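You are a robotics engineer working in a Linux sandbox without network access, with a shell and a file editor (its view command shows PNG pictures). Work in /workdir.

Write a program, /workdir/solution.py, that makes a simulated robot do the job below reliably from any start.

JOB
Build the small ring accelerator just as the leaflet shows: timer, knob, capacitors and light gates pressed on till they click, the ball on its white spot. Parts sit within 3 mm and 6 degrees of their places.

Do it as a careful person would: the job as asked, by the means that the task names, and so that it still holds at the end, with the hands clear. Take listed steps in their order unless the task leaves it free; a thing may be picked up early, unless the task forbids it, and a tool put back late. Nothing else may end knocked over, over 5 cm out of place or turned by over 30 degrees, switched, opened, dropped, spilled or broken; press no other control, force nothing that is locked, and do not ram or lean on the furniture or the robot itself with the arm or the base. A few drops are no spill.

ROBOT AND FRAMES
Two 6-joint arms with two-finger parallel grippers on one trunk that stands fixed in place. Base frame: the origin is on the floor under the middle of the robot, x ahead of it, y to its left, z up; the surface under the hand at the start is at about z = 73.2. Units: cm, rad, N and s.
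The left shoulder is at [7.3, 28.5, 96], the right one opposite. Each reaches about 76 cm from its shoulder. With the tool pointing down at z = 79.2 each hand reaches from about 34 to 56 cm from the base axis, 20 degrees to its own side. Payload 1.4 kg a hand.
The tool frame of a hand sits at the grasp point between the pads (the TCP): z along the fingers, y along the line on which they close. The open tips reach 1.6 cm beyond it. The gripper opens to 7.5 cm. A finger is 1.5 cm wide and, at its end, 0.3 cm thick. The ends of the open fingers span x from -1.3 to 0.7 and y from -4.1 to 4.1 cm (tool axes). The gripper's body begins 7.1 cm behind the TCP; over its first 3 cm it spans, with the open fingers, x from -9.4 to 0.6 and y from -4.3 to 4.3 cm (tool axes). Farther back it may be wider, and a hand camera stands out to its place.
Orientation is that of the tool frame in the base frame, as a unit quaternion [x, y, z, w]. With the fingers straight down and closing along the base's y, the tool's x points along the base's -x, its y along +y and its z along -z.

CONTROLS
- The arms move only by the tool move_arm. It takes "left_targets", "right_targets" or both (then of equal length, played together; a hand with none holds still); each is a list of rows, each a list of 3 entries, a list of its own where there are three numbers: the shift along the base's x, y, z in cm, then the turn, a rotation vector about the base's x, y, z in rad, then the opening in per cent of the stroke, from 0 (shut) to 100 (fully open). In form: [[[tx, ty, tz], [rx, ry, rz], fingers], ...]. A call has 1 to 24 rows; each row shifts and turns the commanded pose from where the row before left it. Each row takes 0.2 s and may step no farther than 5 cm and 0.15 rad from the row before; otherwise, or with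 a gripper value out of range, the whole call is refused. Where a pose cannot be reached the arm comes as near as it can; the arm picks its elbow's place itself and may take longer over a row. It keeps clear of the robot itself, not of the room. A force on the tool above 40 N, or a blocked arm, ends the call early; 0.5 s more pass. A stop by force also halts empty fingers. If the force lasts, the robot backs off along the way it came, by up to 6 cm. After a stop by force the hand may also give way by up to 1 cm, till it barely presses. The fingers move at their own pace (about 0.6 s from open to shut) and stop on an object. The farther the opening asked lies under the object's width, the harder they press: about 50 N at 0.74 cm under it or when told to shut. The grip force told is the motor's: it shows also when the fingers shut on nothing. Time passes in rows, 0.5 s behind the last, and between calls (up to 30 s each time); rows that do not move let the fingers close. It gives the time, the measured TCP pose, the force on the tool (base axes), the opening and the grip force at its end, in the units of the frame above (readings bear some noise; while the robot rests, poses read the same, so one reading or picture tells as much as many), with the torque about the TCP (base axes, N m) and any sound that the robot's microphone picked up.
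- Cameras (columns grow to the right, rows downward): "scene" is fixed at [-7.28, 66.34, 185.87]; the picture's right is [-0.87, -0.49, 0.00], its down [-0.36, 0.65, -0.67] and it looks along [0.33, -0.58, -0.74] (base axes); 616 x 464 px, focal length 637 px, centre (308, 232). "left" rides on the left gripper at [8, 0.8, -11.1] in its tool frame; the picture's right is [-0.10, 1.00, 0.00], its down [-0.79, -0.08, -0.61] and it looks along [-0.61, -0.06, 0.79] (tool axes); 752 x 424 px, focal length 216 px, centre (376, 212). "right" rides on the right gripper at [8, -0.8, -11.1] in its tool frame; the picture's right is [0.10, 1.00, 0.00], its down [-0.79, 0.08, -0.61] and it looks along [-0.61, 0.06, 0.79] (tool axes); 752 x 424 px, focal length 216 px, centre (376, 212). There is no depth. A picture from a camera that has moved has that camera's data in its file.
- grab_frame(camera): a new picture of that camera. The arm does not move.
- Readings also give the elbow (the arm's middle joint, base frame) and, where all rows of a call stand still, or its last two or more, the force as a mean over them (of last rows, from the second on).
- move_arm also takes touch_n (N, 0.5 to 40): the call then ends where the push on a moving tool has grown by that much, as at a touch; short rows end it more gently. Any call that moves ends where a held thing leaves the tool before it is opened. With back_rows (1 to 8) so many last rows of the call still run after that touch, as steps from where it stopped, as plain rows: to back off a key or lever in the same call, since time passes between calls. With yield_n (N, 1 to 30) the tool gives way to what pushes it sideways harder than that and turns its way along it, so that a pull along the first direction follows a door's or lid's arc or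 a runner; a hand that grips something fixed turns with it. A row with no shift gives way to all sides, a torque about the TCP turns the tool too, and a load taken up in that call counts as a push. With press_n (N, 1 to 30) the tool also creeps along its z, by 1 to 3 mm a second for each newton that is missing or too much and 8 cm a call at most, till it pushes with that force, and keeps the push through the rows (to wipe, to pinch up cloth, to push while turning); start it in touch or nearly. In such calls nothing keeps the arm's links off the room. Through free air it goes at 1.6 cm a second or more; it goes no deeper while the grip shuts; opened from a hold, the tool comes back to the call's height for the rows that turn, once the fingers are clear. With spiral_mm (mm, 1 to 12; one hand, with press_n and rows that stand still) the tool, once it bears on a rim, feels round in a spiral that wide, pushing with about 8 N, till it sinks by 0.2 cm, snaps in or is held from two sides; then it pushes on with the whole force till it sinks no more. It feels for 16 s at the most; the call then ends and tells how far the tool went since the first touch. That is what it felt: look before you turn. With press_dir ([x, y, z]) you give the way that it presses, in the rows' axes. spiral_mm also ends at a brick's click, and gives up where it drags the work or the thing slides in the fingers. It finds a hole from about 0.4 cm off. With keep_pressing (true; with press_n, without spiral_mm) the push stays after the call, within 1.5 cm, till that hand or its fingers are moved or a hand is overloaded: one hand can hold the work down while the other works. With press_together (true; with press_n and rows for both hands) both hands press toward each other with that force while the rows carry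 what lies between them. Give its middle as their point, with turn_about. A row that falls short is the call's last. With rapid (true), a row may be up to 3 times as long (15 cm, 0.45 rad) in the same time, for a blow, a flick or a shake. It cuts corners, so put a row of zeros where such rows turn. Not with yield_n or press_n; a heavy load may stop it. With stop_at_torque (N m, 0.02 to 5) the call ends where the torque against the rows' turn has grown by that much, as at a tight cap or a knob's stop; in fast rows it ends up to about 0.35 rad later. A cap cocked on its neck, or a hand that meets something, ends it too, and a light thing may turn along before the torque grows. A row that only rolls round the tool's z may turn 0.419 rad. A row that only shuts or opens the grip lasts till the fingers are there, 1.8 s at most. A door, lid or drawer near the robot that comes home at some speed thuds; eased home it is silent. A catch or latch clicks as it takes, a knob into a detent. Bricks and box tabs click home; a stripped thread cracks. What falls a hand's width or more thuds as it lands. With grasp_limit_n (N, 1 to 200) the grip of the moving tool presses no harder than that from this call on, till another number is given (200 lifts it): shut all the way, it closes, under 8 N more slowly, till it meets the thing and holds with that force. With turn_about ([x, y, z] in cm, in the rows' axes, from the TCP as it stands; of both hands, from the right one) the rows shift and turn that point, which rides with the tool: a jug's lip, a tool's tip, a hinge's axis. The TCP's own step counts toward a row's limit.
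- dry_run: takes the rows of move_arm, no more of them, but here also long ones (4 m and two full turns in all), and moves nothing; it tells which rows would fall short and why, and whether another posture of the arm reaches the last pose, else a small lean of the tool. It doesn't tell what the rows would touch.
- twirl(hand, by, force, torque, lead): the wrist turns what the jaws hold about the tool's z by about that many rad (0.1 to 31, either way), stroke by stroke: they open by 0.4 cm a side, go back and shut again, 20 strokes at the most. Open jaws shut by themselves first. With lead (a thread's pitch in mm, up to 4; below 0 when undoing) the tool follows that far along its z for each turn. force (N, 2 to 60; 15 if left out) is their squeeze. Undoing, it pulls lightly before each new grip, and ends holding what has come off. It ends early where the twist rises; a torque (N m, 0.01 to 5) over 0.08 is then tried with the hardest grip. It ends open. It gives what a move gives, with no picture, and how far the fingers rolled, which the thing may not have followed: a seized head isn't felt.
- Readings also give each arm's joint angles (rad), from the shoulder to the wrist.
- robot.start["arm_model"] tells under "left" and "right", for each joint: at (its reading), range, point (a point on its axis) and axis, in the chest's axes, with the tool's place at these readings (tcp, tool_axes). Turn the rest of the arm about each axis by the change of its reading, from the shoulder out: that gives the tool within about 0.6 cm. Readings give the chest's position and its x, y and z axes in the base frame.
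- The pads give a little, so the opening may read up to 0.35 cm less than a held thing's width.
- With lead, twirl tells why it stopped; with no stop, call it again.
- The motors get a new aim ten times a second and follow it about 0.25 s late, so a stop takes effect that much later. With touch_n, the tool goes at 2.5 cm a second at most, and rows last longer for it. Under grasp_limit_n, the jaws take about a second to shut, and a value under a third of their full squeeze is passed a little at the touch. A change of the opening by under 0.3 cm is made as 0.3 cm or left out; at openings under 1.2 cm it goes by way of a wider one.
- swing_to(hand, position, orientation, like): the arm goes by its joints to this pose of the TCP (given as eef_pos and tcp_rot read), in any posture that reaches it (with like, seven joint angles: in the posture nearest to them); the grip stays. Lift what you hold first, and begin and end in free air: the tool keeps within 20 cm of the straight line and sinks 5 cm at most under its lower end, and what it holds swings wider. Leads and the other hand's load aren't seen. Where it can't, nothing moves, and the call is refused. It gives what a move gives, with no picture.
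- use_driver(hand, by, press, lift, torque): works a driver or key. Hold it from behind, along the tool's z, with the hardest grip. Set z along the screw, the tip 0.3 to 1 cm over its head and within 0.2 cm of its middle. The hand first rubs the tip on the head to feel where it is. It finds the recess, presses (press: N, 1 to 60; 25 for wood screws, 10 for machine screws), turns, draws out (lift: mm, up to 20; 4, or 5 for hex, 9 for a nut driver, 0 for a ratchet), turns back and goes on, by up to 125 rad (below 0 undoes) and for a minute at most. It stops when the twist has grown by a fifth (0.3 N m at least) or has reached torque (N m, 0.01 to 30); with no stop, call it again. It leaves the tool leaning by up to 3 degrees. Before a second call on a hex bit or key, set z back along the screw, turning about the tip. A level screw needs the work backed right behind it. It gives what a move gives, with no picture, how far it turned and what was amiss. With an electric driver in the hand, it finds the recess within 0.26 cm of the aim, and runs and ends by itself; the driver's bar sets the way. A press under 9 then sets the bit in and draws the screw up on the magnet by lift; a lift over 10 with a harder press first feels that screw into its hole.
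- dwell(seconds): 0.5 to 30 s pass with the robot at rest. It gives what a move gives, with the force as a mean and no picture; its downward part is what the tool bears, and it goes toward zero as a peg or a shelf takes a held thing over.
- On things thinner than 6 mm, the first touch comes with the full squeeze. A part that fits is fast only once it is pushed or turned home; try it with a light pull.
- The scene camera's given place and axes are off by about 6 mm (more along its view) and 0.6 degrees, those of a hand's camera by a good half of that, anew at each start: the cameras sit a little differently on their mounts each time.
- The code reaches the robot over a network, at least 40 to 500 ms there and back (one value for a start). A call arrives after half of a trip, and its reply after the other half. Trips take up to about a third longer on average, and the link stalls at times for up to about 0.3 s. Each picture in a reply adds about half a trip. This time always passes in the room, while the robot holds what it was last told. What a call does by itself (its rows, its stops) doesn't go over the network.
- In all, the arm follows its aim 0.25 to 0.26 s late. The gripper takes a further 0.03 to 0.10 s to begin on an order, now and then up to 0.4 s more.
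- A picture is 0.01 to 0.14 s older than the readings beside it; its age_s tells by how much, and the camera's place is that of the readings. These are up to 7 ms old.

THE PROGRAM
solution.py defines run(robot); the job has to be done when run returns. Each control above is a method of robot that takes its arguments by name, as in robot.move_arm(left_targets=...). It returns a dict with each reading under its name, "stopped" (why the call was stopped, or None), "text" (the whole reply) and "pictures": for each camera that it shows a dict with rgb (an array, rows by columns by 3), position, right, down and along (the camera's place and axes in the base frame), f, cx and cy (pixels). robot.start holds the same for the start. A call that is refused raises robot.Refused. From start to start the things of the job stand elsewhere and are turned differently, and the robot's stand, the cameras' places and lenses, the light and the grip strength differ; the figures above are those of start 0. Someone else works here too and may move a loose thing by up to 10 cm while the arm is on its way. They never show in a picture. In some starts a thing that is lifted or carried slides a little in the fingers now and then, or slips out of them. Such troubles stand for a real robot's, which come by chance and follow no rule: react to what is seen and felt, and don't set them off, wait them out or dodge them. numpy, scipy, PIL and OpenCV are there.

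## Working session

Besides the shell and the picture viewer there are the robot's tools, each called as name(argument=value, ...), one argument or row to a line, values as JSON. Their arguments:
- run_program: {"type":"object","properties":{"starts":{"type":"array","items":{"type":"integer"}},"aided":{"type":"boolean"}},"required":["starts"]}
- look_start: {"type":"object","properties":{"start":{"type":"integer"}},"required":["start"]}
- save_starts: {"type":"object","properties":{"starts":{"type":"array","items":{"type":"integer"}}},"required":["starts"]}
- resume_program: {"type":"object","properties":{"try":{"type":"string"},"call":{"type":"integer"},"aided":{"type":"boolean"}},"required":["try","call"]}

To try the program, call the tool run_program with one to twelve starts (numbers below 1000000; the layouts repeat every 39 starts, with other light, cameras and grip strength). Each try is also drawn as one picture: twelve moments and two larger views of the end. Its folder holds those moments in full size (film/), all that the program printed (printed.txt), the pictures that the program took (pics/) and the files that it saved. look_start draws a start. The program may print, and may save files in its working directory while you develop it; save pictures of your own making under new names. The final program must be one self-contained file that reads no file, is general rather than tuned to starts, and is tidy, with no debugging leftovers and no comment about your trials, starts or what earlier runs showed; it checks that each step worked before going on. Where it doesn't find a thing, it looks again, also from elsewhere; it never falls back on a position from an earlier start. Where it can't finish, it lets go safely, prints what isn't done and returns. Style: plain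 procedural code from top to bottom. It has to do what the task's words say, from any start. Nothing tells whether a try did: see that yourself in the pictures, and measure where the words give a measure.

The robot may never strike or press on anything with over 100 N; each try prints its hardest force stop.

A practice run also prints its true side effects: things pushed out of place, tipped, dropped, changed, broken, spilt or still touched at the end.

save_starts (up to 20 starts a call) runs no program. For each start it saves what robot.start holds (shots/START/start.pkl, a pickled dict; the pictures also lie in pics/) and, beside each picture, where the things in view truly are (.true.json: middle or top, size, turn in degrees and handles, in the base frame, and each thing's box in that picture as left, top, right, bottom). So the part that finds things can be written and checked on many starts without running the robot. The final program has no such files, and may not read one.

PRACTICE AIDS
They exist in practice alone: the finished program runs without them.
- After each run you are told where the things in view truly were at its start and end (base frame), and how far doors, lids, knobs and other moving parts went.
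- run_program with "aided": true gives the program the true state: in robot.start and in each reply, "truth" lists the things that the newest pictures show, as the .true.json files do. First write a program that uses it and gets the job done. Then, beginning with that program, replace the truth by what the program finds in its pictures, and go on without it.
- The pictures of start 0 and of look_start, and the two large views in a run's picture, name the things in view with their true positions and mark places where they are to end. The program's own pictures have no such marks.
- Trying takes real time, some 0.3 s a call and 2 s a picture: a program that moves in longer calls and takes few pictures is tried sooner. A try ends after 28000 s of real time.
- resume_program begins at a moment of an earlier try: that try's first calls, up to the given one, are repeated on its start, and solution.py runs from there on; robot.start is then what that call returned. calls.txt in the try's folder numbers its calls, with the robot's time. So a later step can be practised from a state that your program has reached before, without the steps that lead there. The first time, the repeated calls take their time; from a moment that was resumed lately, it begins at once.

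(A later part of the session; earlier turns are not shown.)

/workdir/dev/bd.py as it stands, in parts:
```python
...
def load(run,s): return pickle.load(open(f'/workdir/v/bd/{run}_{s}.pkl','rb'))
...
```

```bash
cd /workdir; sed -n 300,600p src/7_act*
```

```text
    T = shift(*middle_of(kind, part.pose) - middle) @ T
    settle(arm, shift(z=height_over(arm, T)) @ T, 1, 0.2, 3)
    on_top = carry(T, [(0, 0, FINGER_TIP)])[0, 2] > middle[2]
    lower(arm, T, -0.7 if on_top else -0.3, 0.5)
    T, first = pose(np.r_[T[:2, 3], tool_now(arm)[2, 3]], T[:3, :3]), lag(arm)
    for share in np.linspace(0.25, 1, 4):
        if glide(arm, shift(*share * way) @ T) or norm((lag(arm) - first)[:3]) > 2.5:
            break
        note("  dragged", stride(T, tool_now(arm)) * [10, 10, 10, 57, 57, 57], arm.force)
    ease(arm, arm.free_lag)
    part.pose = shift(*0.5 * (tool_now(arm) - T)[:2, 3]) @ part.pose
    withdraw(arm, 3)
    review(look_at(middle_of(kind, part.pose), 17), part)
    stayed = part.pose is not None and norm(middle_of(kind, part.pose) - middle) < 1.2
    part.vain_pushes = part.vain_pushes + [way] if stayed else []


def recover(arm):
    """After trouble, leaves the hand empty and clear of the work."""
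    wait(0.5)
    part = arm.load
    for choose in (stop_for_load, lambda arm: arm.origin):
        try:
            if arm.load is not None and holds(arm, arm.width):
                set_down(arm, choose(arm))
        except Trouble as trouble:
            note("TROUBLE in recovery", trouble)
    if arm.load is not None:
        T = tool_now(arm)
        if holds(arm, arm.width):
            glide(arm, shift(z=MAT_TOP - T[2, 3]) @ T, touch_n=8)
            set_grip(arm, arm.width + PLAY["take"])
        world.upset.add(part.kind.name)
        lose(part, T @ arm.in_hand)
        arm.load = None
    if not arm.parked:
        withdraw(arm)


# ---------------------------------------------------------------- building

def board_in(view):
    """The board's pose as this view shows it."""
    screens = screens_of(view, surroundings(view, built=False))[2:]
    fit = track_board(view, screens)
    if fit is None:
        unsettle(BOARD, 0.4, 1.5 * DEG)
        fit = track_board(view, screens) or search_board(view)
    if fit is None:
        world.board_lost = True
        raise Trouble("the board is not where it was")
    return view.pose @ fit.pose


def sight(move):
    """The tool pose that puts the part in the hand on its place, by a picture of both."""
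    view = snap(move.arm)
    study_load(view)
    return tool_for(move.arm, board_in(view) @ move.place @ move.twin)


def height_over(arm, T):
    return tool_now(arm)[2, 3] - T[2, 3]


def learn_from_touch(arm, T):
    """Corrects the hold and the tool's goal by the height at which the part has met a rim.

    A picture is least sure along its line of sight, so that is where the error is put.
    """
    error = min(height_over(arm, T) - arm.load.kind.rims, key=abs)
    if not 0.07 < abs(error) < 0.45:
        return T
    sight_line = arm.in_hand[:3, 3] - calibration(arm)[1][:3, 3]
    change = shift(*sight_line * (error - 0.07 * np.sign(error)) / max(-T[2, :3] @ sight_line, 5))
    arm.in_hand, arm.usual_hold = change @ arm.in_hand, change @ arm.usual_hold
    return T @ inverse(change)


def feel_in(arm, T, floor, depth):
    """Circles about the goal, ever wider, with the command so far below the tool, till the part has sunk to a height."""
    radius, goal = 0.35, T
    for _ in range(12):
        height = height_over(arm, T)
        if world.clicked or height < floor or radius > 0.85:
            return
        step = stride(tool_now(arm), goal).clip(-0.3, 0.3)
        step[2] = arm.free_lag[2] - depth - lag(arm)[2]
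        circle(arm, step, radius)
        note("   circled", radius, stride(tool_now(arm), T) * [10, 10, 10, 57, 57, 57], "lag", (lag(arm) - arm.free_lag)[:3] * 10, arm.force)
        radius += 0.12
        if height - height_over(arm, T) > 0.15:
            radius, goal = 0.3, pose(tool_now(arm)[:3, 3], T[:3, :3])


def press_home(arm, T, force):
    """Pushes ever harder, keeping the tool upright, till the part clicks."""
    while not world.clicked and arm.force[2] < force and arm.free_lag[2] - lag(arm)[2] < 7 and height_over(arm, T) > -0.7:
        note("   press", stride(tool_now(arm), T) * [10, 10, 10, 57, 57, 57], "lag", (lag(arm) - arm.free_lag)[:3] * 10, arm.force)
        if send(arm, [stride(tool_now(arm), pose(tool_now(arm)[:3, 3] - [0, 0, 0.7], T[:3, :3])), np.zeros(6)]):
            break
    note("   pressed", world.clicked, stride(tool_now(arm), T) * [10, 10, 10, 57, 57, 57], arm.force)


def draw_out(arm, T, height):
    """Lifts a part that has not gone home, shaking it loose if it jams; tells whether it has come free."""
    for radius in (0.3, 0.5, 0.5):
        if not rise(arm, max(height - height_over(arm, T), 0.3)):
            return True
        circle(arm, np.array([0, 0, 0.9, 0, 0, 0]), radius)
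        ease(arm, arm.free_lag)
    return False


def insert(move):
    """Brings the part in the hand onto its place, and gives the tool's goal; the part is still held afterwards."""
    arm, kind = move.arm, move.part.kind
    size, hover, seated = 0.8 * kind.radius, kind.engage + kind.drop + 0.35, kind.drop + 0.3
    aside = shift(*move.end[:3, 0] * kind.berth)
    travel(arm, above(arm, move.end @ move.twin @ inverse(arm.in_hand), hover + 1.2))
    T = sight(move)
    settle(arm, aside @ shift(z=hover + 0.9) @ T, size, 0.25, 3)
    free = True
    for attempt, force in enumerate((26, 29, 32, 35)):
        if free and not lower(arm, aside @ T, hover + 0.2, 0.5):
            T = sight(move)
            settle(arm, aside @ shift(z=hover) @ T, size, 0.07, 6)
            if not (kind.berth and lower(arm, aside @ T, kind.engage - 0.5, 0.3)):
                lower(arm, T, -0.6, 0.3, min(kind.engage, PIN_HEIGHT) - 0.4)
        note("  held at", stride(tool_now(arm), T) * [10, 10, 10, 57, 57, 57], world.clicked)
        if not world.clicked and seated < height_over(arm, T) < hover + 0.1:
            T = learn_from_touch(arm, T)
            # A capacitor needs a push from its socket's rim on, so a light touch does not find the socket.
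            if kind is not CAPACITOR:
                feel_in(arm, T, seated, 0.35)
            elif attempt:
                feel_in(arm, T, 0.45, 1.3)
            note("  felt", stride(tool_now(arm), T) * [10, 10, 10, 57, 57, 57], world.clicked, arm.force)
        if kind.clicks and height_over(arm, T) < (hover + 0.1 if kind is CAPACITOR else max(seated, kind.engage - 0.45)):
            press_home(arm, T, force)
        sunk = height_over(arm, T) < max(seated, 0.6)
        ease(arm, arm.free_lag)
        if world.clicked if kind.clicks else sunk:
            return T
        T = sight(move)
        note("  stuck", stride(tool_now(arm), T) * [10, 10, 10, 57, 57, 57])
        free = draw_out(arm, T, hover + 0.7)
    if free:
        raise Trouble("the part does not go onto its place")


def cage_ball(arm, T):
    """Lets the ball drop into the track and come to rest between the barely opened fingers."""
    settle(arm, shift(z=height_over(arm, T)) @ T, 0.5, 0.07, 6)
    set_grip(arm, arm.width + 0.25)
    wait(1)
    note("  caged", arm.opening, stride(tool_now(arm), T) * [10, 10, 10, 57, 57, 57])


def assign(part, place):
    """Counts a part as built in on a place or, without one, as loose."""
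    part.pose, part.place = None, place
    built = [(other.kind.shape, other.place) for other in world.parts if other.place is not None]
    world.built = joined([(BARE_BOARD, shift())] + built)


def check_seat(view, part):
    """A part that the view does not show on its place is loose again, where it lies."""
    T = inverse(view.pose) @ board_in(view) @ part.place
    fit = refit(view, part, T, spread(0.05, 0.7 * DEG), spread(0.5, 8 * DEG), [T, T @ shift(z=0.6)])
    show("seat", view, part.kind.shape, fit)
    note("  seat", fit.match, fit.score, gap(T, fit.pose) * [10, 10, 10, 57, 57, 57])
    if fit.match < 0.4 or norm(gap(T, fit.pose) * [1, 1, 1, 3, 3, 1]) > 0.35:
        assign(part, None)
        part.pose, part.doubt = view.pose @ fit.pose, fit.doubt
        raise Trouble("the part does not sit on its place")


def check_ball(view, ball):
    """The ball is loose again unless it shows on its spot, in this view or else in one from the side."""
    spot = ball.place
    assign(ball, None)
    lose(ball, board_pose() @ spot)
    for side in (0, 1, -1):
        found = search_track(look_at(ball.last, 17, 0.6 * side * board_pose()[:3, 1] - [0, 0, 1]) if side else view, ball)
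        if found is not None and norm((found - spot)[:2, 3]) < 0.17:
            return assign(ball, spot)
        if found is not None and side:
            break
    world.upset.add(BALL.name)
    raise Trouble("the ball does not lie on its spot")


def build_in(move):
    """Puts the part in the hand on its place. A click vouches for it; all others are looked at."""
    world.clicked = False
    try:
        T = insert(move)
        if move.part.kind is BALL:
            cage_ball(move.arm, T)
    except Trouble:
        if not (move.part.kind.clicks and world.clicked):
            raise
    let_go(move.arm)
    assign(move.part, move.place)
    if move.part.kind is BALL:
        check_ball(snap(move.arm), move.part)
    elif not (move.part.kind.clicks and world.clicked):
        check_seat(snap(move.arm), move.part)


def perform(move):
    part = move.part
    note("MOVE", part.kind.name, move.arm.name, middle_of(part.kind, part.pose), move.width, move.play, "to", move.end[:3, 3], move.place is not None, move.cost, (part.pose @ move.grasp)[:3, 2])
    part.blame = part.blame + part.failures * blame_for(move)
    approach(move)
    take(move)
    part.misses = 0
    leave_shelf(move.arm)
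    if move.place is None:
        set_down(move.arm, move.end @ move.twin)
    else:
        build_in(move)
    part.blame = 0


def advance(part):
    """One move toward building a part in."""
    if part.kind.colour == "pale" and part.misses > 2:
        # Much else is pale, so what cannot be gripped may not be the part at all.
        lose(part, part.pose)
        part.misses, part.doubted = 0, part.doubted + [part.last]
        return
    part.failures += 1
    part.misses += 1
    if part.kind is CAPACITOR:
        find_top(part)
    if part.pose is None:
        return
    move = plan_move(part, free_places(part.kind))
    if move is None:
        other = in_the_way(part)
        move = other and plan_move(other, [])
    if move is None or move.play > PLAY["take"] and part.failures % 4 == 3:
        push(part)
    else:
        perform(move)
    part.failures -= 1


def loose(kind):
    return [part for part in world.parts if part.kind is kind and part.place is None]


def build(kind):
    """Builds in all parts of a kind, taking each up afresh after trouble."""
    for _ in range(16 + 8 * len(kind.places)):
        if not loose(kind):
            return
        try:
            if world.board_lost:
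                find_board()
            seek_nearby()
            found = [part for part in loose(kind) if part.pose is not None]
            if found:
                advance(min(found, key=lambda part: (part.failures, -part.stops, norm(part.pose[:2, 3] - board_pose()[:2, 3]))))
            else:
                seek_everywhere([kind])
                for part in loose(kind):
                    if part.pose is None:
                        world.upset.add(kind.name)
                        part.doubted = []
        except Trouble as trouble:
            note("TROUBLE", trouble)
            for arm in world.arms:
                recover(arm)
        if checkpoint(kind): return
```

```bash
cd /workdir; grep -n "def " src/3_fit* src/4_find*; sed -n '/^def find_mat/,/^def may_lie/p' src/4_find*; cat dev/t_b.py; cat dev/x1.py; cat mk.sh
```

```text
src/3_fit.py:11:def project(view, points):
src/3_fit.py:16:def inside(view, pixels, border=0):
src/3_fit.py:20:def hidden(shape, eye, points, margin):
src/3_fit.py:38:def outline(shape, eye):
src/3_fit.py:51:def visible_edges(view, shape, T, screens=()):
src/3_fit.py:68:def pixels_at(image, at):
src/3_fit.py:72:def peaks(response, steps, scale):
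src/3_fit.py:81:def edge_candidates(image, edges, reach):
src/3_fit.py:97:def fit_edges(view, shape, T, doubt, screens=(), search=MEDIUM, start=None, finder=None, blur=0.0):
src/3_fit.py:135:def convex_mask(view, solids, T, mask, value=1, corner=(0, 0)):
src/3_fit.py:146:def grown(mask, radius):
src/3_fit.py:150:def camera_of(picture):
src/3_fit.py:154:def make_view(arm, picture):
src/3_fit.py:163:def gripper_screen(view):
src/3_fit.py:167:def gripper_mask(view):
src/3_fit.py:178:def ground_map(view, image, z):
src/3_fit.py:187:def balanced(inner, outer):
src/3_fit.py:191:def best_place(ground, pattern, yaws, allowed):
src/3_fit.py:207:def find_camera_mount(arm, view):
src/3_fit.py:219:def forecast(view, landmark, state):
src/3_fit.py:221:    def seen(x):
src/3_fit.py:233:def arm_noise(T):
src/3_fit.py:238:def learn(view, landmark, fit):
src/3_fit.py:258:def unsettle(landmark, length, angle):
src/3_fit.py:263:def expected(view, landmark):
src/3_fit.py:268:def warmth_of(view):
src/3_fit.py:274:def warm_edges(view):
src/3_fit.py:278:def track_mat(view, screens):
src/3_fit.py:286:def track_board(view, screens=()):
src/3_fit.py:300:def search_board(view):
src/3_fit.py:304:    def plank(x, y):
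src/4_find.py:17:def colour_mask(view, colour, shadow=0.0):
src/4_find.py:31:def seen_share(views, colour, unseen=0.0):
src/4_find.py:38:def find_mat(views):
src/4_find.py:51:def find_fixtures(views):
src/4_find.py:56:    def foot(x, y):
src/4_find.py:70:def on_mat(x, y, margin=0.0):
src/4_find.py:76:def on_board(x, y, margin=0.0):
src/4_find.py:80:def ground_height(x, y):
src/4_find.py:88:def middle_of(kind, T):
src/4_find.py:92:def resting_doubt(kind, T, length):
src/4_find.py:104:def silhouette(view, kind, T):
src/4_find.py:118:def glints(view, distance=None):
src/4_find.py:141:def kind_mask(view, kind, T=None, shadow=0.0):
src/4_find.py:149:def evidence_of(mask, unknown):
src/4_find.py:154:def likeness(view, kind, T, evidence, reach):
src/4_find.py:166:def point_under(view, pixel, z):
src/4_find.py:171:def slid(view, kind, T, pixels):
src/4_find.py:178:def colour_candidates(view, kind, evidence, edges, reach):
src/4_find.py:189:def lamp_vote(view, kind, T):
src/4_find.py:200:def fit_finely(view, kind, T, doubt, evidence, screens, search, start=None):
src/4_find.py:209:def fit_part(view, kind, T, doubt, evidence, screens, start=None):
src/4_find.py:217:def fit_resting(view, kind, T, evidence, screens):
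src/4_find.py:224:def search_part(view, kind, evidence, pixel, reach, screens, any_rest):
src/4_find.py:245:def surroundings(view, part=None, built=True):
src/4_find.py:252:def screens_of(view, parts):
src/4_find.py:257:def covered(view, parts, colour=None, before=np.inf):
src/4_find.py:266:def setting(view, part, T, shadow=0.0):
src/4_find.py:278:def refit(view, part, T, tight, wide, starts):
src/4_find.py:286:    def merit(fit):
src/4_find.py:296:def search_track(view, ball):
src/4_find.py:323:def may_lie_at(x, y):
src/4_find.py:330:def in_sight(eye, spot, heights=None):
src/4_find.py:335:def sightings(view, kind, steepness):
src/4_find.py:361:def shows(view, spot):
src/4_find.py:368:def agreement(views, kind, T):
src/4_find.py:381:def swap_ends(capacitor):
src/4_find.py:386:def note_print(view, part):
src/4_find.py:404:def lost_parts():
src/4_find.py:409:def collect(views, kind):
def find_mat(views):
    """Finds the mat, calibrates on its edges, and gives its front, back, right and left limit."""
    size = [round(2 * half / CELL) | 1 for half in MAT_HALF]
    cover = cv2.blur(seen_share(views, "mat", 0.5), size, borderType=cv2.BORDER_CONSTANT)
    at = np.unravel_index(cover.argmax(), cover.shape)
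    world.state[MAT.slot] = GROUND_X[at], GROUND_Y[at], 0
    if sum(track_mat(view, screens_of(view, [])) for view in views) < 3:
        raise Trouble("the mat is not to be found")
    for view in views:
        view.pose = camera_at(view.arm, view.q)
    return [middle + side * half for middle, half in zip(world.state[MAT.slot], MAT_HALF) for side in (-1, 1)]


def find_fixtures(views):
    """The foot of the leaflet and the middles of the spools on either side of it."""
    behind = (GROUND_X > world.mat[1] - 2) & (GROUND_X < world.mat[1] + 24)
    white, table = seen_share(views, "pale"), seen_share(views, "table")

    def foot(x, y):
        face, before = (x > 0) & (x < 3) & (abs(y) < 21), (x < 0) & (x > -3) & (abs(y) < 21)
        return balanced(face, before | ((x > -1) & (x < 2) & (abs(abs(y) - 22.5) < 1.5)))

    _, leaflet = best_place(white, foot, np.arange(-16, 17, 2) * DEG, behind & (GROUND_X < world.mat[1] + 14))
    spools = []
    for side in (-1, 1):
        beside = behind & (side * (GROUND_Y - leaflet[1, 3]) > 28) & (GROUND_X > world.mat[1] + 9)
        beside &= (GROUND_Y > world.mat[2]) & (GROUND_Y < world.mat[3] + 5)
        spools.append(best_place(1 - table.clip(0, 0.5) * 2, lambda x, y: balanced(
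            (x < 2) & (np.hypot(x, y) < 10), (x < 2) & (abs(np.hypot(x, y) - 11.5) < 1.5)), [0], beside)[1])
    return leaflet, spools


def on_mat(x, y, margin=0.0):
    x0, y0, yaw = world.state[MAT.slot]
    x, y = x - x0, y - y0
    return (abs(x + yaw * y) < MAT_HALF[0] - margin) & (abs(y - yaw * x) < MAT_HALF[1] - margin)


def on_board(x, y, margin=0.0):
    return (abs(carry(inverse(board_pose()), [(x, y, 0)])[0, :2]) + margin < BOARD_HALF).all()


def ground_height(x, y):
    """The height of what lies under a part: the board with what is built on it, the mat or the bare table."""
    if on_board(x, y):
        around = np.linspace(-0.4, 0.4, 3)
        return np.median(heights_of(world.built, board_pose(), *np.meshgrid(x + around, y + around)).clip(BOARD_TOP))
    return MAT_TOP if on_mat(x, y, -0.5) else MAT_TOP - MAT_THICKNESS


def middle_of(kind, T):
    return carry(T, [kind.middle])[..., 0, :]


def resting_doubt(kind, T, length):
    """What is known of a part that lies about near this pose, as a covariance in its own frame."""
    x, y, z = middle_of(kind, T)
    if on_board(x, y, -0.8 * kind.radius):
        height, tilt = 0.7, 12 * DEG
    elif on_mat(x, y, -kind.radius) and not on_mat(x, y, kind.radius):
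        height, tilt = 0.2, 4 * DEG
    else:
        height, tilt = 0.15, 0.8 * DEG
    return restated(spread((length, length, height), (tilt, tilt, 15 * DEG)), inverse(T) @ shift(x, y, z))


def silhouette(view, kind, T):
    """Where a part with pose T in the camera's frame shows its colour and where it does not, and their corner."""
    pixels = project(view, carry(T, np.concatenate(kind.shape.solids))).clip(-200, view.size + 200)
    rim = int(np.clip(0.45 * view.focal / middle_of(kind, T)[2], 3, 7))
    corner = np.floor(pixels.min(0)).astype(int) - rim - 1
    size = np.ceil(pixels.max(0)).astype(int) + rim + 2 - corner
    mask = convex_mask(view, kind.shape.solids, T, np.zeros(size[::-1], np.uint8), 1, corner)
    mask[(grown(mask, rim) > 0) & (mask == 0)] = 2
    for patch, normal in kind.shape.patches:
        if normal is None or (T[:3, :3] @ normal) @ carry(T, patch)[0] < 0:
            convex_mask(view, [patch], T, mask, 0 if normal is None else 2, corner)
    return (mask == 1).astype(np.float32), (mask == 2).astype(np.float32), corner


def glints(view, distance=None):
    """Round spots that are whiter than all about them, as the mirror ball is on any ground.

    They lie at this distance or, without one, on the table. The dull stud in the mat's corner does not count.
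    """
    red, blue, level = np.moveaxis(view.shades, 2, 0)
    white, mask = level - np.ptp([red, blue, 0 * red], axis=0), np.zeros(red.shape, np.uint8)
    v, u = np.nonzero((white > -0.47) & (white >= grown(white, 2)) & (np.hypot(red, blue + 0.02) < 0.1))
    if not len(u):
        return mask > 0
    rays = unit(np.c_[(np.c_[u, v] - view.centre) / view.focal, np.ones(len(u))])
    spots = rays * (distance or (view.pose[2, 3] - MAT_TOP - 0.8) / (-rays @ view.pose[2, :3]).clip(0.1)[:, None])
    across, angles = unit(np.cross(rays, [0, 1, 0])), np.arange(0, 360, 5)[:, None, None] * DEG
    rings = np.cos(angles) * across + np.sin(angles) * np.cross(rays, across)
    about = pixels_at(white, project(view, spots + 1.25 * rings)).max(0)
    at_stud = norm(np.cross(rays, carry(inverse(view.pose) @ landmark_pose(MAT), [MAT_STUD]))) < 1.2
    for k in np.flatnonzero(white[v, u] > np.maximum(about + 0.07, np.where(at_stud, -0.33, -1))):
        disc = spots[k] + np.sqrt(np.linspace(0, 1.2, 16))[:, None, None] * rings[::2, k]
        shine = (pixels_at(white, project(view, disc)) - about[k]).clip(1e-6)
        convex_mask(view, [np.average(disc.reshape(-1, 3), 0, shine.ravel()) + 0.65 * rings[:, k]], shift(), mask)
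    return mask > 0


def kind_mask(view, kind, T=None, shadow=0.0):
    """The pixels that may show a part of this kind, lying on the table or with a pose near T in the camera's frame."""
    mask = colour_mask(view, kind.colour, shadow)
    if kind is BALL and (T is None or (view.pose @ T)[2, 3] < BOARD_TOP + 1.5):
        mask &= glints(view, None if T is None else norm(T[:3, 3]))
    return mask


def evidence_of(mask, unknown):
    """1 where the picture shows a part's colour, 0 where it does not, and in between where it cannot tell."""
    return np.where(unknown, 0.45, mask).astype(np.float32)


def likeness(view, kind, T, evidence, reach):
    """How well a part's silhouette fits the colour when it may slide by some pixels, and by which it slides."""
    if middle_of(kind, T)[2] < 4:
        return 0.0, np.zeros(2)
    body, rim, corner = silhouette(view, kind, T)
    window = cv2.warpAffine(evidence, np.c_[np.eye(2), reach - corner].astype(float), np.add(body.shape[::-1], 2 * reach).tolist(),
                            flags=cv2.INTER_NEAREST, borderValue=0.45)
    extra = cv2.matchTemplate((window == 1).astype(np.float32), rim, cv2.TM_CCORR)
    scores = cv2.matchTemplate(window, body, cv2.TM_CCORR) / (body.sum() + extra + 1)
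    return float(scores.max()), np.array(np.unravel_index(scores.argmax(), scores.shape))[::-1] - reach


def point_under(view, pixel, z):
    ray = view.pose[:3, :3] @ np.r_[(pixel - view.centre) / view.focal, 1]
    return view.pose[:3, 3] + ray * (z - view.pose[2, 3]) / min(ray[2], -1e-3)


def slid(view, kind, T, pixels):
    """The pose, moved along the table so that it shows so many pixels away."""
    middle = middle_of(kind, T)
    there = point_under(view, project(view, carry(inverse(view.pose), [middle]))[0] + pixels, middle[2])
    return shift(*(there - middle)) @ T


def colour_candidates(view, kind, evidence, edges, reach):
    """Where the part's colour ends, across each sample of its silhouette."""
    body, rim, corner = silhouette(view, kind, edges.pose)
    near = edges.pixels[:, None] - corner + np.array([[-2], [2]]) * edges.normals[:, None]
    inward = pixels_at(body, near) * pixels_at(rim, near)[:, ::-1]
    steps = np.arange(-reach - 3, reach + 3.01)
    profile = pixels_at(evidence, edges.pixels[:, None] + steps[:, None] * edges.normals[:, None])
    fall = (profile[:, :-4] + profile[:, 1:-3] - profile[:, 3:-1] - profile[:, 4:]) / 2
    return peaks((inward[:, :1] - inward[:, 1:]) * fall - 0.6, steps[2:-2], 2.0)


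def lamp_vote(view, kind, T):
    """1 if the red lamp of a light gate shows where this pose has it, -1 if it ought to but does not."""
    lamp = carry(T, [(0, 0, 2.85)])[0]
    pixel = project(view, lamp)
    if kind is not GATE or unit(lamp) @ T[:3, 2] > -0.15 or not inside(view, pixel, 4):
        return 0
    u, v = pixel.round().astype(int)
    red, blue, _ = np.moveaxis(view.shades[v - 2:v + 3, u - 2:u + 3], 2, 0)
    return 0 if gripper_mask(view)[v, u] else 1 if (red + blue.clip(None, 0)).max() > 0.25 else -1


def fit_finely(view, kind, T, doubt, evidence, screens, search, start=None):
    """Fits a part's edges, and adds the covariance, how well the colour matches, and the merit on the whole."""
    fit = fit_edges(view, kind.shape, T, doubt, screens, search, start, blur=0.4)
    fit.doubt = np.linalg.inv(np.linalg.inv(doubt) + fit.information)
    fit.match = likeness(view, kind, fit.pose, evidence, 1)[0]
    fit.merit = fit.match + 0.4 * fit.score + 0.06 * lamp_vote(view, kind, fit.pose)
    return fit


def fit_part(view, kind, T, doubt, evidence, screens, start=None):
    """Fits a part near pose T in the camera's frame: roughly by its colour, then finely by its edges."""
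    scale = view.focal / max(middle_of(kind, T)[2], 5)
    search = [(int(reach * scale) + 3, reach * scale / 2 + 1) for reach in (0.9, 0.4)]
    rough = fit_edges(view, kind.shape, T, doubt, (), search, start, partial(colour_candidates, view, kind, evidence), 0.5)
    return fit_finely(view, kind, T, doubt, evidence, screens, NARROW, rough.pose)


def fit_resting(view, kind, T, evidence, screens):
    """Fits a part that lies about near pose T."""
    fit = fit_part(view, kind, inverse(view.pose) @ T, resting_doubt(kind, T, 1.0), evidence, screens)
    fit.pose = view.pose @ fit.pose
    return fit


def search_part(view, kind, evidence, pixel, reach, screens, any_rest):
    """The best of all ways in which a part may lie near a pixel."""
    back, found = inverse(view.pose), []
    for rests in (kind.rests[:kind.usual_rests], kind.rests[kind.usual_rests:] if any_rest else []):
        tries = []
        for rest in rests:
            x, y, _ = point_under(view, pixel, MAT_TOP + middle_of(kind, rest)[2])
            yaws = np.arange(0, 360 / (len(kind.twins) if abs(rest[2, 2]) > 0.9 else 1), 15) * DEG
            poses = shift(x, y, ground_height(x, y)) @ turn("z", yaws) @ rest
            matches, slides = zip(*(likeness(view, kind, back @ T, evidence, reach) for T in poses))
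            best = matches >= np.maximum(np.roll(matches, 1), np.roll(matches, -1)).clip(0.35)
            tries += [(matches[k], slid(view, kind, poses[k], slides[k])) for k in np.flatnonzero(best)]
        fits = [fit_resting(view, kind, T, evidence, screens) for _, T in sorted(tries, key=lambda t: -t[0])[:5]]
        for fit in fits:
            fit.merit -= 0.05 * bool(found)
        found += fits
        if found and max(fit.match for fit in found) > 0.8:
            break
    return max(found, key=lambda fit: fit.merit, default=None)


def surroundings(view, part=None, built=True):
    """The kinds of the parts other than this one, each with its pose in the camera's frame."""
    poses = [board_pose() @ other.place if built and other.place is not None else
             tool_at(view.arm, view.q) @ view.arm.in_hand if other is view.arm.load else other.pose for other in world.parts]
    return [(other.kind, inverse(view.pose) @ T) for other, T in zip(world.parts, poses) if other is not part and T is not None]


def screens_of(view, parts):
    """The gripper, the board and these parts, as shapes with poses in the camera's frame."""
    return [gripper_screen(view), (BARE_BOARD, inverse(view.pose) @ board_pose())] + [(kind.shape, T) for kind, T in parts]


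def covered(view, parts, colour=None, before=np.inf):
    """The pixels hidden by the gripper, and by fittings and parts that may have this colour or lie nearer than a distance."""
    mask = np.zeros(view.size[::-1], np.uint8)
    things = [(BARE_BOARD.solids[1:], colour in DULL, inverse(view.pose) @ board_pose())]
    for solids, alike, T in things + [(kind.shape.solids, kind.colour == colour, T) for kind, T in parts]:
        convex_mask(view, [solid for solid in solids if alike or norm(carry(T, solid).mean(0)) < before], T, mask)
    return (grown(mask, 2) > 0) | gripper_mask(view)


def setting(view, part, T, shadow=0.0):
    """For a part near pose T in the camera's frame: the evidence of its colour, and the screens that may hide it."""
    kind, middle = part.kind, middle_of(part.kind, T)
    near = [(other, at) for other, at in surroundings(view, part)
            if norm(np.cross(middle_of(other, at), unit(middle))) < other.radius + 2 * kind.radius + 1]
    # Areas of its colour that are much larger than the part are a background, against which it does not show.
    size = int(2.6 * kind.radius * view.focal / max(middle[2], 5)) | 1
    background = cv2.morphologyEx(kind_mask(view, kind, T).astype(np.uint8), cv2.MORPH_OPEN, np.ones((size, size))) > 0
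    unknown = covered(view, near, kind.colour, norm(middle)) | background
    return evidence_of(kind_mask(view, kind, T, shadow), unknown), screens_of(view, near)


def refit(view, part, T, tight, wide, starts):
    """Fits a part within a tight covariance of pose T in the camera's frame, unless it has clearly shifted."""
    kind, (evidence, screens) = part.kind, setting(view, part, T, 0.5)
    kept = fit_finely(view, kind, T, tight, evidence, screens, MEDIUM[1:])
    fits = [fit_finely(view, kind, T, wide, evidence, screens, MEDIUM[1:], start) for start in starts]
    fits += [fit_part(view, kind, T, wide, evidence, screens, start) for start in starts[::3]]
    in_view = max(kept.support, 1e-3) / max(kept.score, 1e-3)

    def merit(fit):
        step = gap(T, fit.pose)
        return 0.7 * fit.match + min(fit.support / in_view, 1) + (0.15 if fit is kept else -0.02 * step @ np.linalg.solve(wide, step))

    best = max([kept, *fits], key=merit)
    best.shifted = best is not kept
    note("   refit", kept.match, kept.score, gap(T, kept.pose) * [10, 10, 10, 57, 57, 57], "free", max(map(merit, fits)) - merit(kept), gap(T, max(fits, key=merit).pose) * [10, 10, 10, 57, 57, 57])
    return best


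def search_track(view, ball):
    """Takes over the ball's pose if the view shows it anywhere in the track; gives that pose on the board."""
    board = track_board(view, screens_of(view, surroundings(view, built=False))[2:])
    if board is None:
        return None
    others = surroundings(view, ball)
    poses, screens = board.pose @ TRACK_LINE, screens_of(view, others)
    tops = carry(poses, [(0, 0, 0.35)])[:, 0]
    free = (tops[:, 2] > 4) & (tops[:, 2] < 28) & inside(view, project(view, tops), 10)
    for screen, at in screens:
        free &= ~hidden(screen, inverse(at)[:3, 3], carry(inverse(at), tops), 0.05)
    evidence = (colour_mask(view, BALL.colour) & ~covered(view, others, BALL.colour, 0)).astype(np.float32)
    matches = np.array([likeness(view, BALL, T, evidence, 1)[0] if seen else 0 for T, seen in zip(poses, free)])
    best = np.flatnonzero(matches >= np.maximum(np.roll(matches, 1), np.roll(matches, -1)).clip(0.25))
    fits = [fit_finely(view, BALL, T, spread((0.3, 0.06, 0.04), 0.01), evidence, screens, NARROW) for T in poses[best]]
    for fit, place in zip(fits, TRACK_LINE[best]):
        # Gleams on the grey track look much like the ball; near its spot the track is orange.
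        fit.score += 0.12 * (norm((place - BALL.places[0])[:2, 3]) < 1.3)
    fit = max(fits, key=lambda fit: fit.score + 0.3 * fit.match, default=None)
    note("  in track", fit and (round(fit.match, 2), round(float(fit.score), 2), (inverse(board.pose) @ fit.pose)[:3, 3]))
    if fit is None or fit.match < 0.3 or fit.score < 0.65:
        return None
    show("track", view, BALL.shape, fit)
    ball.pose, ball.doubt = view.pose @ fit.pose, fit.doubt
    return inverse(board.pose) @ fit.pose


def may_lie_at(x, y):


def true_ball():
    return [t['centre'] for t in getattr(SHOW, 'truth', None) or [] if t['name'] == 'running ball']


def awkward(arm, rng, trial):
    front, back, right, left = world.mat
    kind = Record(**{**vars(BALL), "tools": inverse(arm.in_hand)[None], "widths": np.array([arm.width])})
    levels, a = relief_levels(arm.load), int(arm is world.arms[1])
    for k in range(400):
        which = (trial + START + k // 100) % 4
        if which == 0: x, y, _ = carry(world.leaflet, [(-rng.uniform(0.8, 1.6), rng.uniform(-23, 23), 0)])[0]
        elif which == 1: x, y, _ = carry(landmark_pose(MAT), [(rng.uniform(-17, 22), -MAT_HALF[1] - rng.uniform(0.9, 1.8), 0)])[0]
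        elif which == 2: x, y, _ = carry(landmark_pose(MAT), [(MAT_HALF[0] + rng.uniform(0.8, 10), rng.uniform(-48, 20), 0)])[0]
        else: x, y, _ = carry(landmark_pose(MAT), [(-MAT_HALF[0] - rng.uniform(0.8, 1.2), rng.uniform(-48, 0), 0) if rng.random() < .5 else
                                                   (rng.uniform(14, 18.5), rng.uniform(-49, -44), 0)])[0]
        T = shift(x, y, ground_height(x, y) + 0.7)
        if headroom(levels[0], carry(T, [(0, 0, -0.4)])) < 0: continue
        costs, twins = grasp_costs(kind, T, levels, "stop")
        if costs[a, 0] < 12:
            note("MOVE awkward right", which, T[:3, 3], costs[a, 0])
            return T @ kind.twins[twins[a, 0]]
    return stop_for_load(arm)


def run(robot):
    set_up(robot)
    prepare()
    save_world()
    ball, rng = loose(BALL)[0], np.random.default_rng(START)
    trial = 0
    for _ in range(24):
        if time.time() - T0 > 1500 or trial > 4: break
        try:
            seek_nearby()
            if ball.pose is None:
                seek_everywhere([BALL])
                if ball.pose is None: ball.doubted = []; note("TROUBLE not found", true_ball())
                continue
            if ball.misses > 2:
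                lose(ball, ball.pose); ball.misses, ball.doubted = 0, ball.doubted + [ball.last]
                continue
            ball.failures += 1; ball.misses += 1
            move = plan_move(ball, [])
            if move is None: push(ball)
            note("MOVE", "ball", move.arm.name, ball.pose[:3, 3], move.index, move.play, move.cost, (ball.pose @ move.grasp)[:3, 2])
            ball.blame = ball.blame + ball.failures * blame_for(move)
            approach(move)
            note("SLID est", ball.pose[:3, 3], true_ball())
            take(move)
            ball.misses = ball.failures = ball.blame = 0
            leave_shelf(move.arm)
            trial += 1
            set_down(move.arm, awkward(move.arm, rng, trial) if trial < 5 else stop_for_load(move.arm))
            note("SLID hold", (move.arm.in_hand[:3, 3] - inverse(move.grasp)[:3, 3]) * 10)
            ball.stops, ball.pose, ball.last = 0, None, None
            save_world()
        except Trouble as trouble:
            note("TROUBLE", trouble, true_ball())
            for arm in world.arms: recover(arm)
    finish()
from off import *
def at(run,s,pic):
    L=log(run,s); n=0
    for i,e in enumerate(L):
        if e['call']=='grab_frame':
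            n+=1
            if n==pic:
                S.load_world(None,e['world']); read_arms([x for x in L[:i] if x['call']!='grab_frame'][-1]); arm=world.arms[e['args']['camera']=='right']
                return make_view(arm,decode(e['pictures'][arm.name]))
if __name__=='__main__':
  for pic in (159,162,165,168):
    v=at(18,92,pic); p=[p for p in world.parts if p.kind is BALL][0]
    f=recheck(v,p,True); print(pic,f.match,f.score,f.pose[:3,3],p.pose[:3,3])
  for run,s,pic,kind,xy in ((18,91,24,CAPACITOR,(18,-32)),(18,94,37,CAPACITOR,(46,-28)),(18,94,140,CLIP,(66,55)),(18,86,54,BLUE_COIL,(18,-37)),(18,97,111,CLIP,(19,14)),(18,92,159,BALL,(47,-80))):
    at(run,s,pic); p=min([p for p in world.parts if p.kind is kind and p.pose is not None],key=lambda p:norm(p.pose[:2,3]-xy)); p.blame=0
    m=plan_move(p,free_places(kind))
    print(s,kind.name,m and (m.arm.name,m.width,m.play,round(m.cost,1),(p.pose@m.grasp)[:3,2],(p.pose@m.grasp)[:3,0],joints_for(m.arm,p.pose@m.grasp)[2].round(2),m.place is not None))
#!/bin/bash
# mk.sh [extra files]: development build
cd /workdir; cat src/*.py "$@" dev/hooks.py > solution.py; python -m py_compile solution.py && wc -l solution.py
```

```bash
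cd /workdir; cat dev/off.py; cat dev/t_a.py; cat dev/hooks.py | head -120; cat dev/m.sh dev/t.sh
```

```text
# offline access to logged tries
import sys, pickle, glob, os, numpy as np, cv2
sys.path.insert(0,'/workdir')
import solution as S
from solution import *
S.SHOW.on=False
def rundir(n,start=None): return sorted(glob.glob(f'/workdir/runs/{n:03d}_start{"*" if start is None else start}'))[0]
def log(n,start=None):
    out=[]
    with open(rundir(n,start)+'/log.pkl','rb') as f:
        while True:
            try: out.append(pickle.load(f))
            except EOFError: return out
def decode(p): return {**p,'rgb':cv2.imdecode(p['rgb'],1)}
def boot(L):
    st=dict(L[0]); st['pictures']={c:decode(p) for c,p in st['pictures'].items()}
    set_up(Record(start=st))
def views(L,final=True,only=None):
    """picture number -> view"""
    out={}; n=0; last=[e for e in L if 'state' in e][-1]['state']
    for i,e in enumerate(L[1:],1):
        if e['call']!='grab_frame':
            read_arms(e); continue
        n+=1; c=e['args']['camera']
        if c=='scene' or (only and n not in only): continue
        world.state=(last if final else e['state']).copy()
        v=make_view(world.arms[c=='right'],decode(e['pictures'][c])); v.truth=e.get('truth'); v.n=n; v.call=i; v.state=world.state; out[n]=v
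    return out
def rgb8(v): return (v.light.clip(0,1)**(1/2.2)*255).astype(np.uint8)
def sheet(ims,n,path='/workdir/v/a.png'):
    H=max(i.shape[0] for i in ims);W=max(i.shape[1] for i in ims)
    ims=[np.pad(i,((0,H-i.shape[0]),(0,W-i.shape[1]),(0,0))) for i in ims]
    while len(ims)%n: ims.append(ims[0]*0)
    cv2.imwrite(path,np.vstack([np.hstack(ims[i:i+n]) for i in range(0,len(ims),n)])[:,:,::-1])
def scat(x,y,lim,title='',c=None,n=300):
    im=np.full((n,n,3),255,np.uint8); P=lambda a,b:(int((a-lim[0])/(lim[1]-lim[0])*n),int(n-(b-lim[2])/(lim[3]-lim[2])*n))
    cv2.line(im,P(lim[0],0),P(lim[1],0),(170,)*3); cv2.line(im,P(0,lim[2]),P(0,lim[3]),(170,)*3); cv2.line(im,P(-999,-999),P(999,999),(210,)*3); cv2.rectangle(im,(0,0),(n-1,n-1),(0,0,0))
    for i,(a,b) in enumerate(zip(x,y)): cv2.circle(im,P(a,b),2,[(0,0,220),(220,0,0),(0,160,0),(0,0,0)][0 if c is None else int(c[i])],-1)
    cv2.putText(im,title,(4,14),0,.45,(0,0,0)); return im


def run(robot):
    CAP.time, CAP.troubles = 4000, 12
    set_up(robot)
    prepare()
    save_world()
    for kind in STEPS:
        needs = {"knob": [TIMER], "light gate": [BLUE_COIL, ORANGE_COIL], "ball": [ORANGE_COIL]}.get(kind.name, [])
        if time.time() - T0 < CAP.time and not any(loose(k) for k in needs): build(kind)
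    finish()
    note("MISSING", [part.kind.name for part in world.parts if part.kind.places and part.place is None])


# ---- development hooks
import pickle, os, time, sys, traceback
np.set_printoptions(precision=2, suppress=True, linewidth=200)
LOG = []
T0 = time.time()
SHOW = Record(n=0, on=True, pic=0, call=0)
def note(*a):
    with open('notes.txt', 'a') as f: print(f"[{time.time()-T0:.0f}s c{SHOW.call} p{SHOW.pic}]", *[round(float(v), 2) if isinstance(v, (float, np.floating)) else v for v in a], file=f if SHOW.on else sys.stdout)
def overlay(view, items, screens=(), z=None, size=520):
    rgb = (view.light.clip(0, 1) ** (1 / 2.2) * 255).astype(np.uint8)
    uvs = [visible_edges(view, s, T, screens).pixels for s, T in items]
    a = np.concatenate(uvs + [np.zeros((0, 2))])
    if not len(a): a = np.array([[0, 0], view.size])
    crop = np.r_[np.maximum(a.min(0) - 22, 0), np.minimum(a.max(0) + 22, view.size)].astype(int)
    z = z or min(6, size / max(crop[2:] - crop[:2]) if max(crop[2:] - crop[:2]) < 300 else 1.6)
    im = cv2.resize(rgb[crop[1]:crop[3], crop[0]:crop[2]], None, fx=z, fy=z, interpolation=cv2.INTER_CUBIC)
    for uv, col in zip(uvs, [(0, 255, 255), (255, 0, 255), (255, 255, 0)] * 9):
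        for u, v in (uv - crop[:2] + .5) * z - .5: cv2.circle(im, (int(round(u * 16)), int(round(v * 16))), 12, col, -1, cv2.LINE_AA, 4)
    return im[::-1, ::-1].copy()
def show(tag, view, shape, fit, screens=()):
    if not SHOW.on or fit is None: return
    os.makedirs('show', exist_ok=True); SHOW.n += 1
    im = overlay(view, [(shape, fit.pose)], screens)
    cv2.putText(im, f"p{SHOW.pic} {tag} {fit.score:.2f}", (4, 16), 0, .5, (255, 255, 255), 1)
    cv2.imwrite(f'show/{SHOW.pic:03d}_{SHOW.n:04d}_{tag}.jpg', im[:, :, ::-1])
class Logged:
    def __init__(s, r):
        s.r = r; s.start = r.start; s.Refused = r.Refused; s.keep('start', {}, r.start)
    def keep(s, name, kw, r):
        d = {k: r[k] for k in r.keys() if k != 'pictures'}; d['call'] = name; d['args'] = kw
        if r.get('pictures'):
            d['pictures'] = {c: {k: (cv2.imencode('.png', np.asarray(p[k]))[1] if k == 'rgb' else p[k]) for k in p.keys()} for c, p in r['pictures'].items()}
        if hasattr(world, 'state'): d['state'] = world.state.copy()
        if name == 'grab_frame': d['world'] = world_dict()
        with open('log.pkl', 'ab') as f: pickle.dump(d, f)
        if 'truth' in d: SHOW.truth = d['truth']
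    def __getattr__(s, name):
        def call(**kw):
            SHOW.call += 1; SHOW.pic += name == 'grab_frame'
            r = getattr(s.r, name)(**kw); s.keep(name, kw, r)
            odd = [l for l in r['text'].split('\n') if l and not l.startswith(('left_', 'right_', 'chest', 'time', 'stops so far', 'right joints', 'left joints', 'head pan')) and 'as much as was asked' not in l]
            if odd and name != 'grab_frame': note('TEXT', odd)
            return r
        return call
_run = run
def run(robot):
    try: _run(Logged(robot))
    except Exception as e: note(traceback.format_exc()); print('CRASH', repr(e))
    import resource; note('END', 'cpu', time.process_time(), 'MB', resource.getrusage(resource.RUSAGE_SELF).ru_maxrss // 1024)
def world_dict():
    d = {k: v for k, v in world.__dict__.items() if k not in ('robot', 'reply', 'built', 'fixed', 'parts', 'arms')}
    def place(p): return None if p.place is None else [q is p.place for q in p.kind.places].index(True)
    d['parts'] = [{**p.__dict__, 'kind': p.kind.name, 'place': place(p), 'blame': 0} for p in world.parts]
    d['arms'] = [{**a.__dict__, 'load': None if a.load is None else [p is a.load for p in world.parts].index(True)} for a in world.arms]
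    d['SHOW'] = (SHOW.call, SHOW.pic)
    return d
def save_world():
    """a checkpoint to resume from"""
    os.makedirs('cp', exist_ok=True)
    pickle.dump(world_dict(), open(f'cp/{SHOW.call:04d}.pkl', 'wb')); note('CHECKPOINT', SHOW.call)
try: START = int(os.getcwd().split('_start')[-1])
except ValueError: START = 0
CAP = Record(time=1e9, troubles=3)
def checkpoint(kind):
    save_world()
    return time.time() - T0 > CAP.time or sum(p.failures for p in world.parts if p.kind is kind) >= CAP.troubles
def set_up_resume(robot, path):
    load_world(robot, path)
    read_arms(robot.start)
    for arm in world.arms: arm.aim = stated_tool(arm, arm.q)
def load_world(robot, path):
    d = pickle.load(open(path, 'rb')) if isinstance(path, str) else dict(path); SHOW.call, SHOW.pic = d.pop('SHOW')
    world.__dict__.update(d); world.robot = robot
    world.parts = [Record(**p) for p in d['parts']]
    for p in world.parts:
        p.__dict__.setdefault('vain_pushes', []); p.__dict__.setdefault('doubted', []); p.__dict__.setdefault('misses', 0)
        p.kind = [k for k in BY_SIZE if k.name == p.kind][0]
        if p.place is not None: p.place = p.kind.places[p.place]
    world.arms = [Record(**a) for a in d['arms']]
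    for a in world.arms:
        if a.load is not None: a.load = world.parts[a.load]
    world.fixed = fixed_relief()
    world.built = joined([(BARE_BOARD, shift())] + [(p.kind.shape, p.place) for p in world.parts if p.place is not None])
#!/bin/bash
# m.sh run start [from [to]]: the moves and troubles
cd /workdir/runs/$(printf %03d $1)_start$2
awk -v a=${3:-0} -v b=${4:-99999} '{c=$2; sub(/^c/,"",c); if ($1 !~ /^\[/ || (c+0>=a && c+0<=b)) print}' notes.txt | grep -E 'MOVE|TROUBLE|END|SLID|felt|held at|pressed|Error|MISSING' | sed -E 's/^\[[0-9]+s /[/; s/ +/ /g; s/\[ /[/g; s/ \]/]/g; s/(\.[0-9])[0-9]+/\1/g; s/(held at|felt|pressed|stuck)( True| False)? \[([^ ]+ [^ ]+ [^ ]+)[^]]*\].*/\1\2 [\3]/; s/(MOVE.*) \[[^]]*\]$/\1/; s/ 7[0-9]\.[0-9]?\]/]/g' | cut -c1-110
#!/bin/bash
# t.sh run starts... : one line per move, troubles in full
r=$1; shift
for s in "$@"; do echo "== $s"; cd /workdir/runs/$(printf %03d $r)_start$s
python - <<'PY'
import re
out=[]; 
for l in open('notes.txt'):
    m=re.match(r'\[(\d+)s c(\d+) p(\d+)\] +(.*)',l)
    if not m: out.append(l.strip()[:100]); continue
    t,c,p,x=m.groups()
    if x.startswith('MOVE'):
        w=x.split(); k=re.match(r'MOVE (drag )?(.*?) (left|right)',x)
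        name={'capacitor':'C','timer':'T','knob':'K','blue coil':'Bc','orange coil':'Oc','track curve':'V','lock clip':'L','light gate':'G','ball':'O'}.get(k.group(2),k.group(2))
        out.append(name+k.group(3)[0]+('~' if k.group(1) else '' if ' True ' in x else '>')+('*' if re.search(r' 2\.2 to',x) else '')+c)
    elif x.startswith('TROUBLE'): out.append(f'\n  [c{c} p{p} {x[8:]}]')
    elif x.startswith('felt'): out[-1]+='f'
    elif x.startswith('stuck'): out[-1]+='!'
    elif x.startswith('SLID'): out[-1]+='s'
    elif x.startswith(('MISSING','END','Trace')): out.append(x[:150])
    elif 'thud' in x: out[-1]+='(thud)'
print(' '.join(out))
PY
done
```

```bash
cd /workdir; ls runs/ runs/025 | head -60; python - <<'E'
import json,glob,pickle
import numpy as np
rows=[]
for d in sorted(glob.glob('shots/*'),key=lambda s:int(s.split('/')[-1])):
    s=int(d.split('/')[-1])
    if s>38: continue
    th={}
    for f in glob.glob(d+'/**/*.true.json',recursive=True):
        j=json.load(open(f))
        for t in (j if isinstance(j,list) else j.get('things',[])):
            th.setdefault(t['name'],t)
    b=th.get('running ball'); l=[t for n,t in th.items() if 'leaflet' in n or 'instruction' in n]; m=[t for n,t in th.items() if 'mat' in n]
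    print(s,b and (b.get('centre') or b.get('top')), [(t.get('centre') or t.get('top'),t.get('size'),t.get('turn_deg',t.get('turn'))) for t in l], [(t.get('centre') or t.get('top')) for t in m])
print(th.keys())
E
```

```text
runs/:
002_start1
003_start4
004_start4
005_start4
006_start4
007_start0
007_start1
007_start2
007_start3
008_start0
008_start15
008_start16
008_start19
008_start5
008_start6
008_start7
008_start8
009_start7
010_start0
010_start16
010_start6
010_start7
011_start7
012_start0
012_start1
012_start19
012_start2
012_start3
012_start4
012_start5
012_start6
012_start7
013_start2
013_start39
013_start40
013_start42
013_start44
013_start45
013_start47
013_start55
013_start58
013_start7
014_start0
015_start0
016_start10
016_start12
016_start17
016_start40
016_start5
016_start54
017_start39
017_start41
017_start42
017_start43
017_start45
017_start46
017_start47
017_start48
018_start81
0 [45.6, -81.1, 73.9] [] []
1 [53.8, -31.0, 73.9] [] []
2 [62.0, -59.2, 73.7] [] []
3 None [] []
4 [40.6, -70.0, 73.9] [] []
5 [60.3, -55.2, 73.9] [] []
6 [29.2, -50.2, 73.9] [] []
7 [37.9, -61.4, 73.9] [] []
8 [26.1, -46.9, 73.9] [] []
9 [57.7, -67.0, 73.9] [] []
10 [17.0, -63.0, 73.9] [] []
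11 [55.3, -52.3, 73.9] [] []
12 [38.4, -82.7, 73.9] [] []
13 [39.2, -55.4, 73.9] [] []
14 [47.6, -80.1, 73.7] [] []
15 [44.6, -45.1, 73.9] [] []
16 [53.2, -27.5, 73.9] [] []
17 [28.6, -63.4, 73.9] [] []
18 [40.0, -66.8, 73.9] [] []
19 [31.8, -64.4, 73.9] [] []
20 [45.4, -76.4, 73.9] [] []
21 [57.7, -74.5, 73.7] [] []
22 [25.0, -69.3, 73.9] [] []
23 [59.9, -28.0, 73.9] [] []
24 [28.6, -57.4, 73.9] [] []
25 None [] []
26 [53.2, -52.2, 73.9] [] []
27 [34.9, -60.0, 73.9] [] []
28 [33.5, -61.4, 73.9] [] []
29 [50.7, -49.7, 73.9] [] []
30 None [] []
31 [55.5, -73.8, 73.9] [] []
32 [47.0, -38.3, 73.9] [] []
33 None [] []
34 [54.2, -47.7, 73.9] [] []
35 [19.5, -59.6, 73.9] [] []
36 [57.2, -49.8, 73.7] [] []
37 [42.9, -64.5, 73.9] [] []
38 [30.2, -59.6, 73.9] [] []
dict_keys(['ring board', 'track curve', 'orange coil stage', 'blue coil stage', 'lock clip', 'running ball', 'light gate'])ls: cannot access 'runs/025': No such file or directory
```

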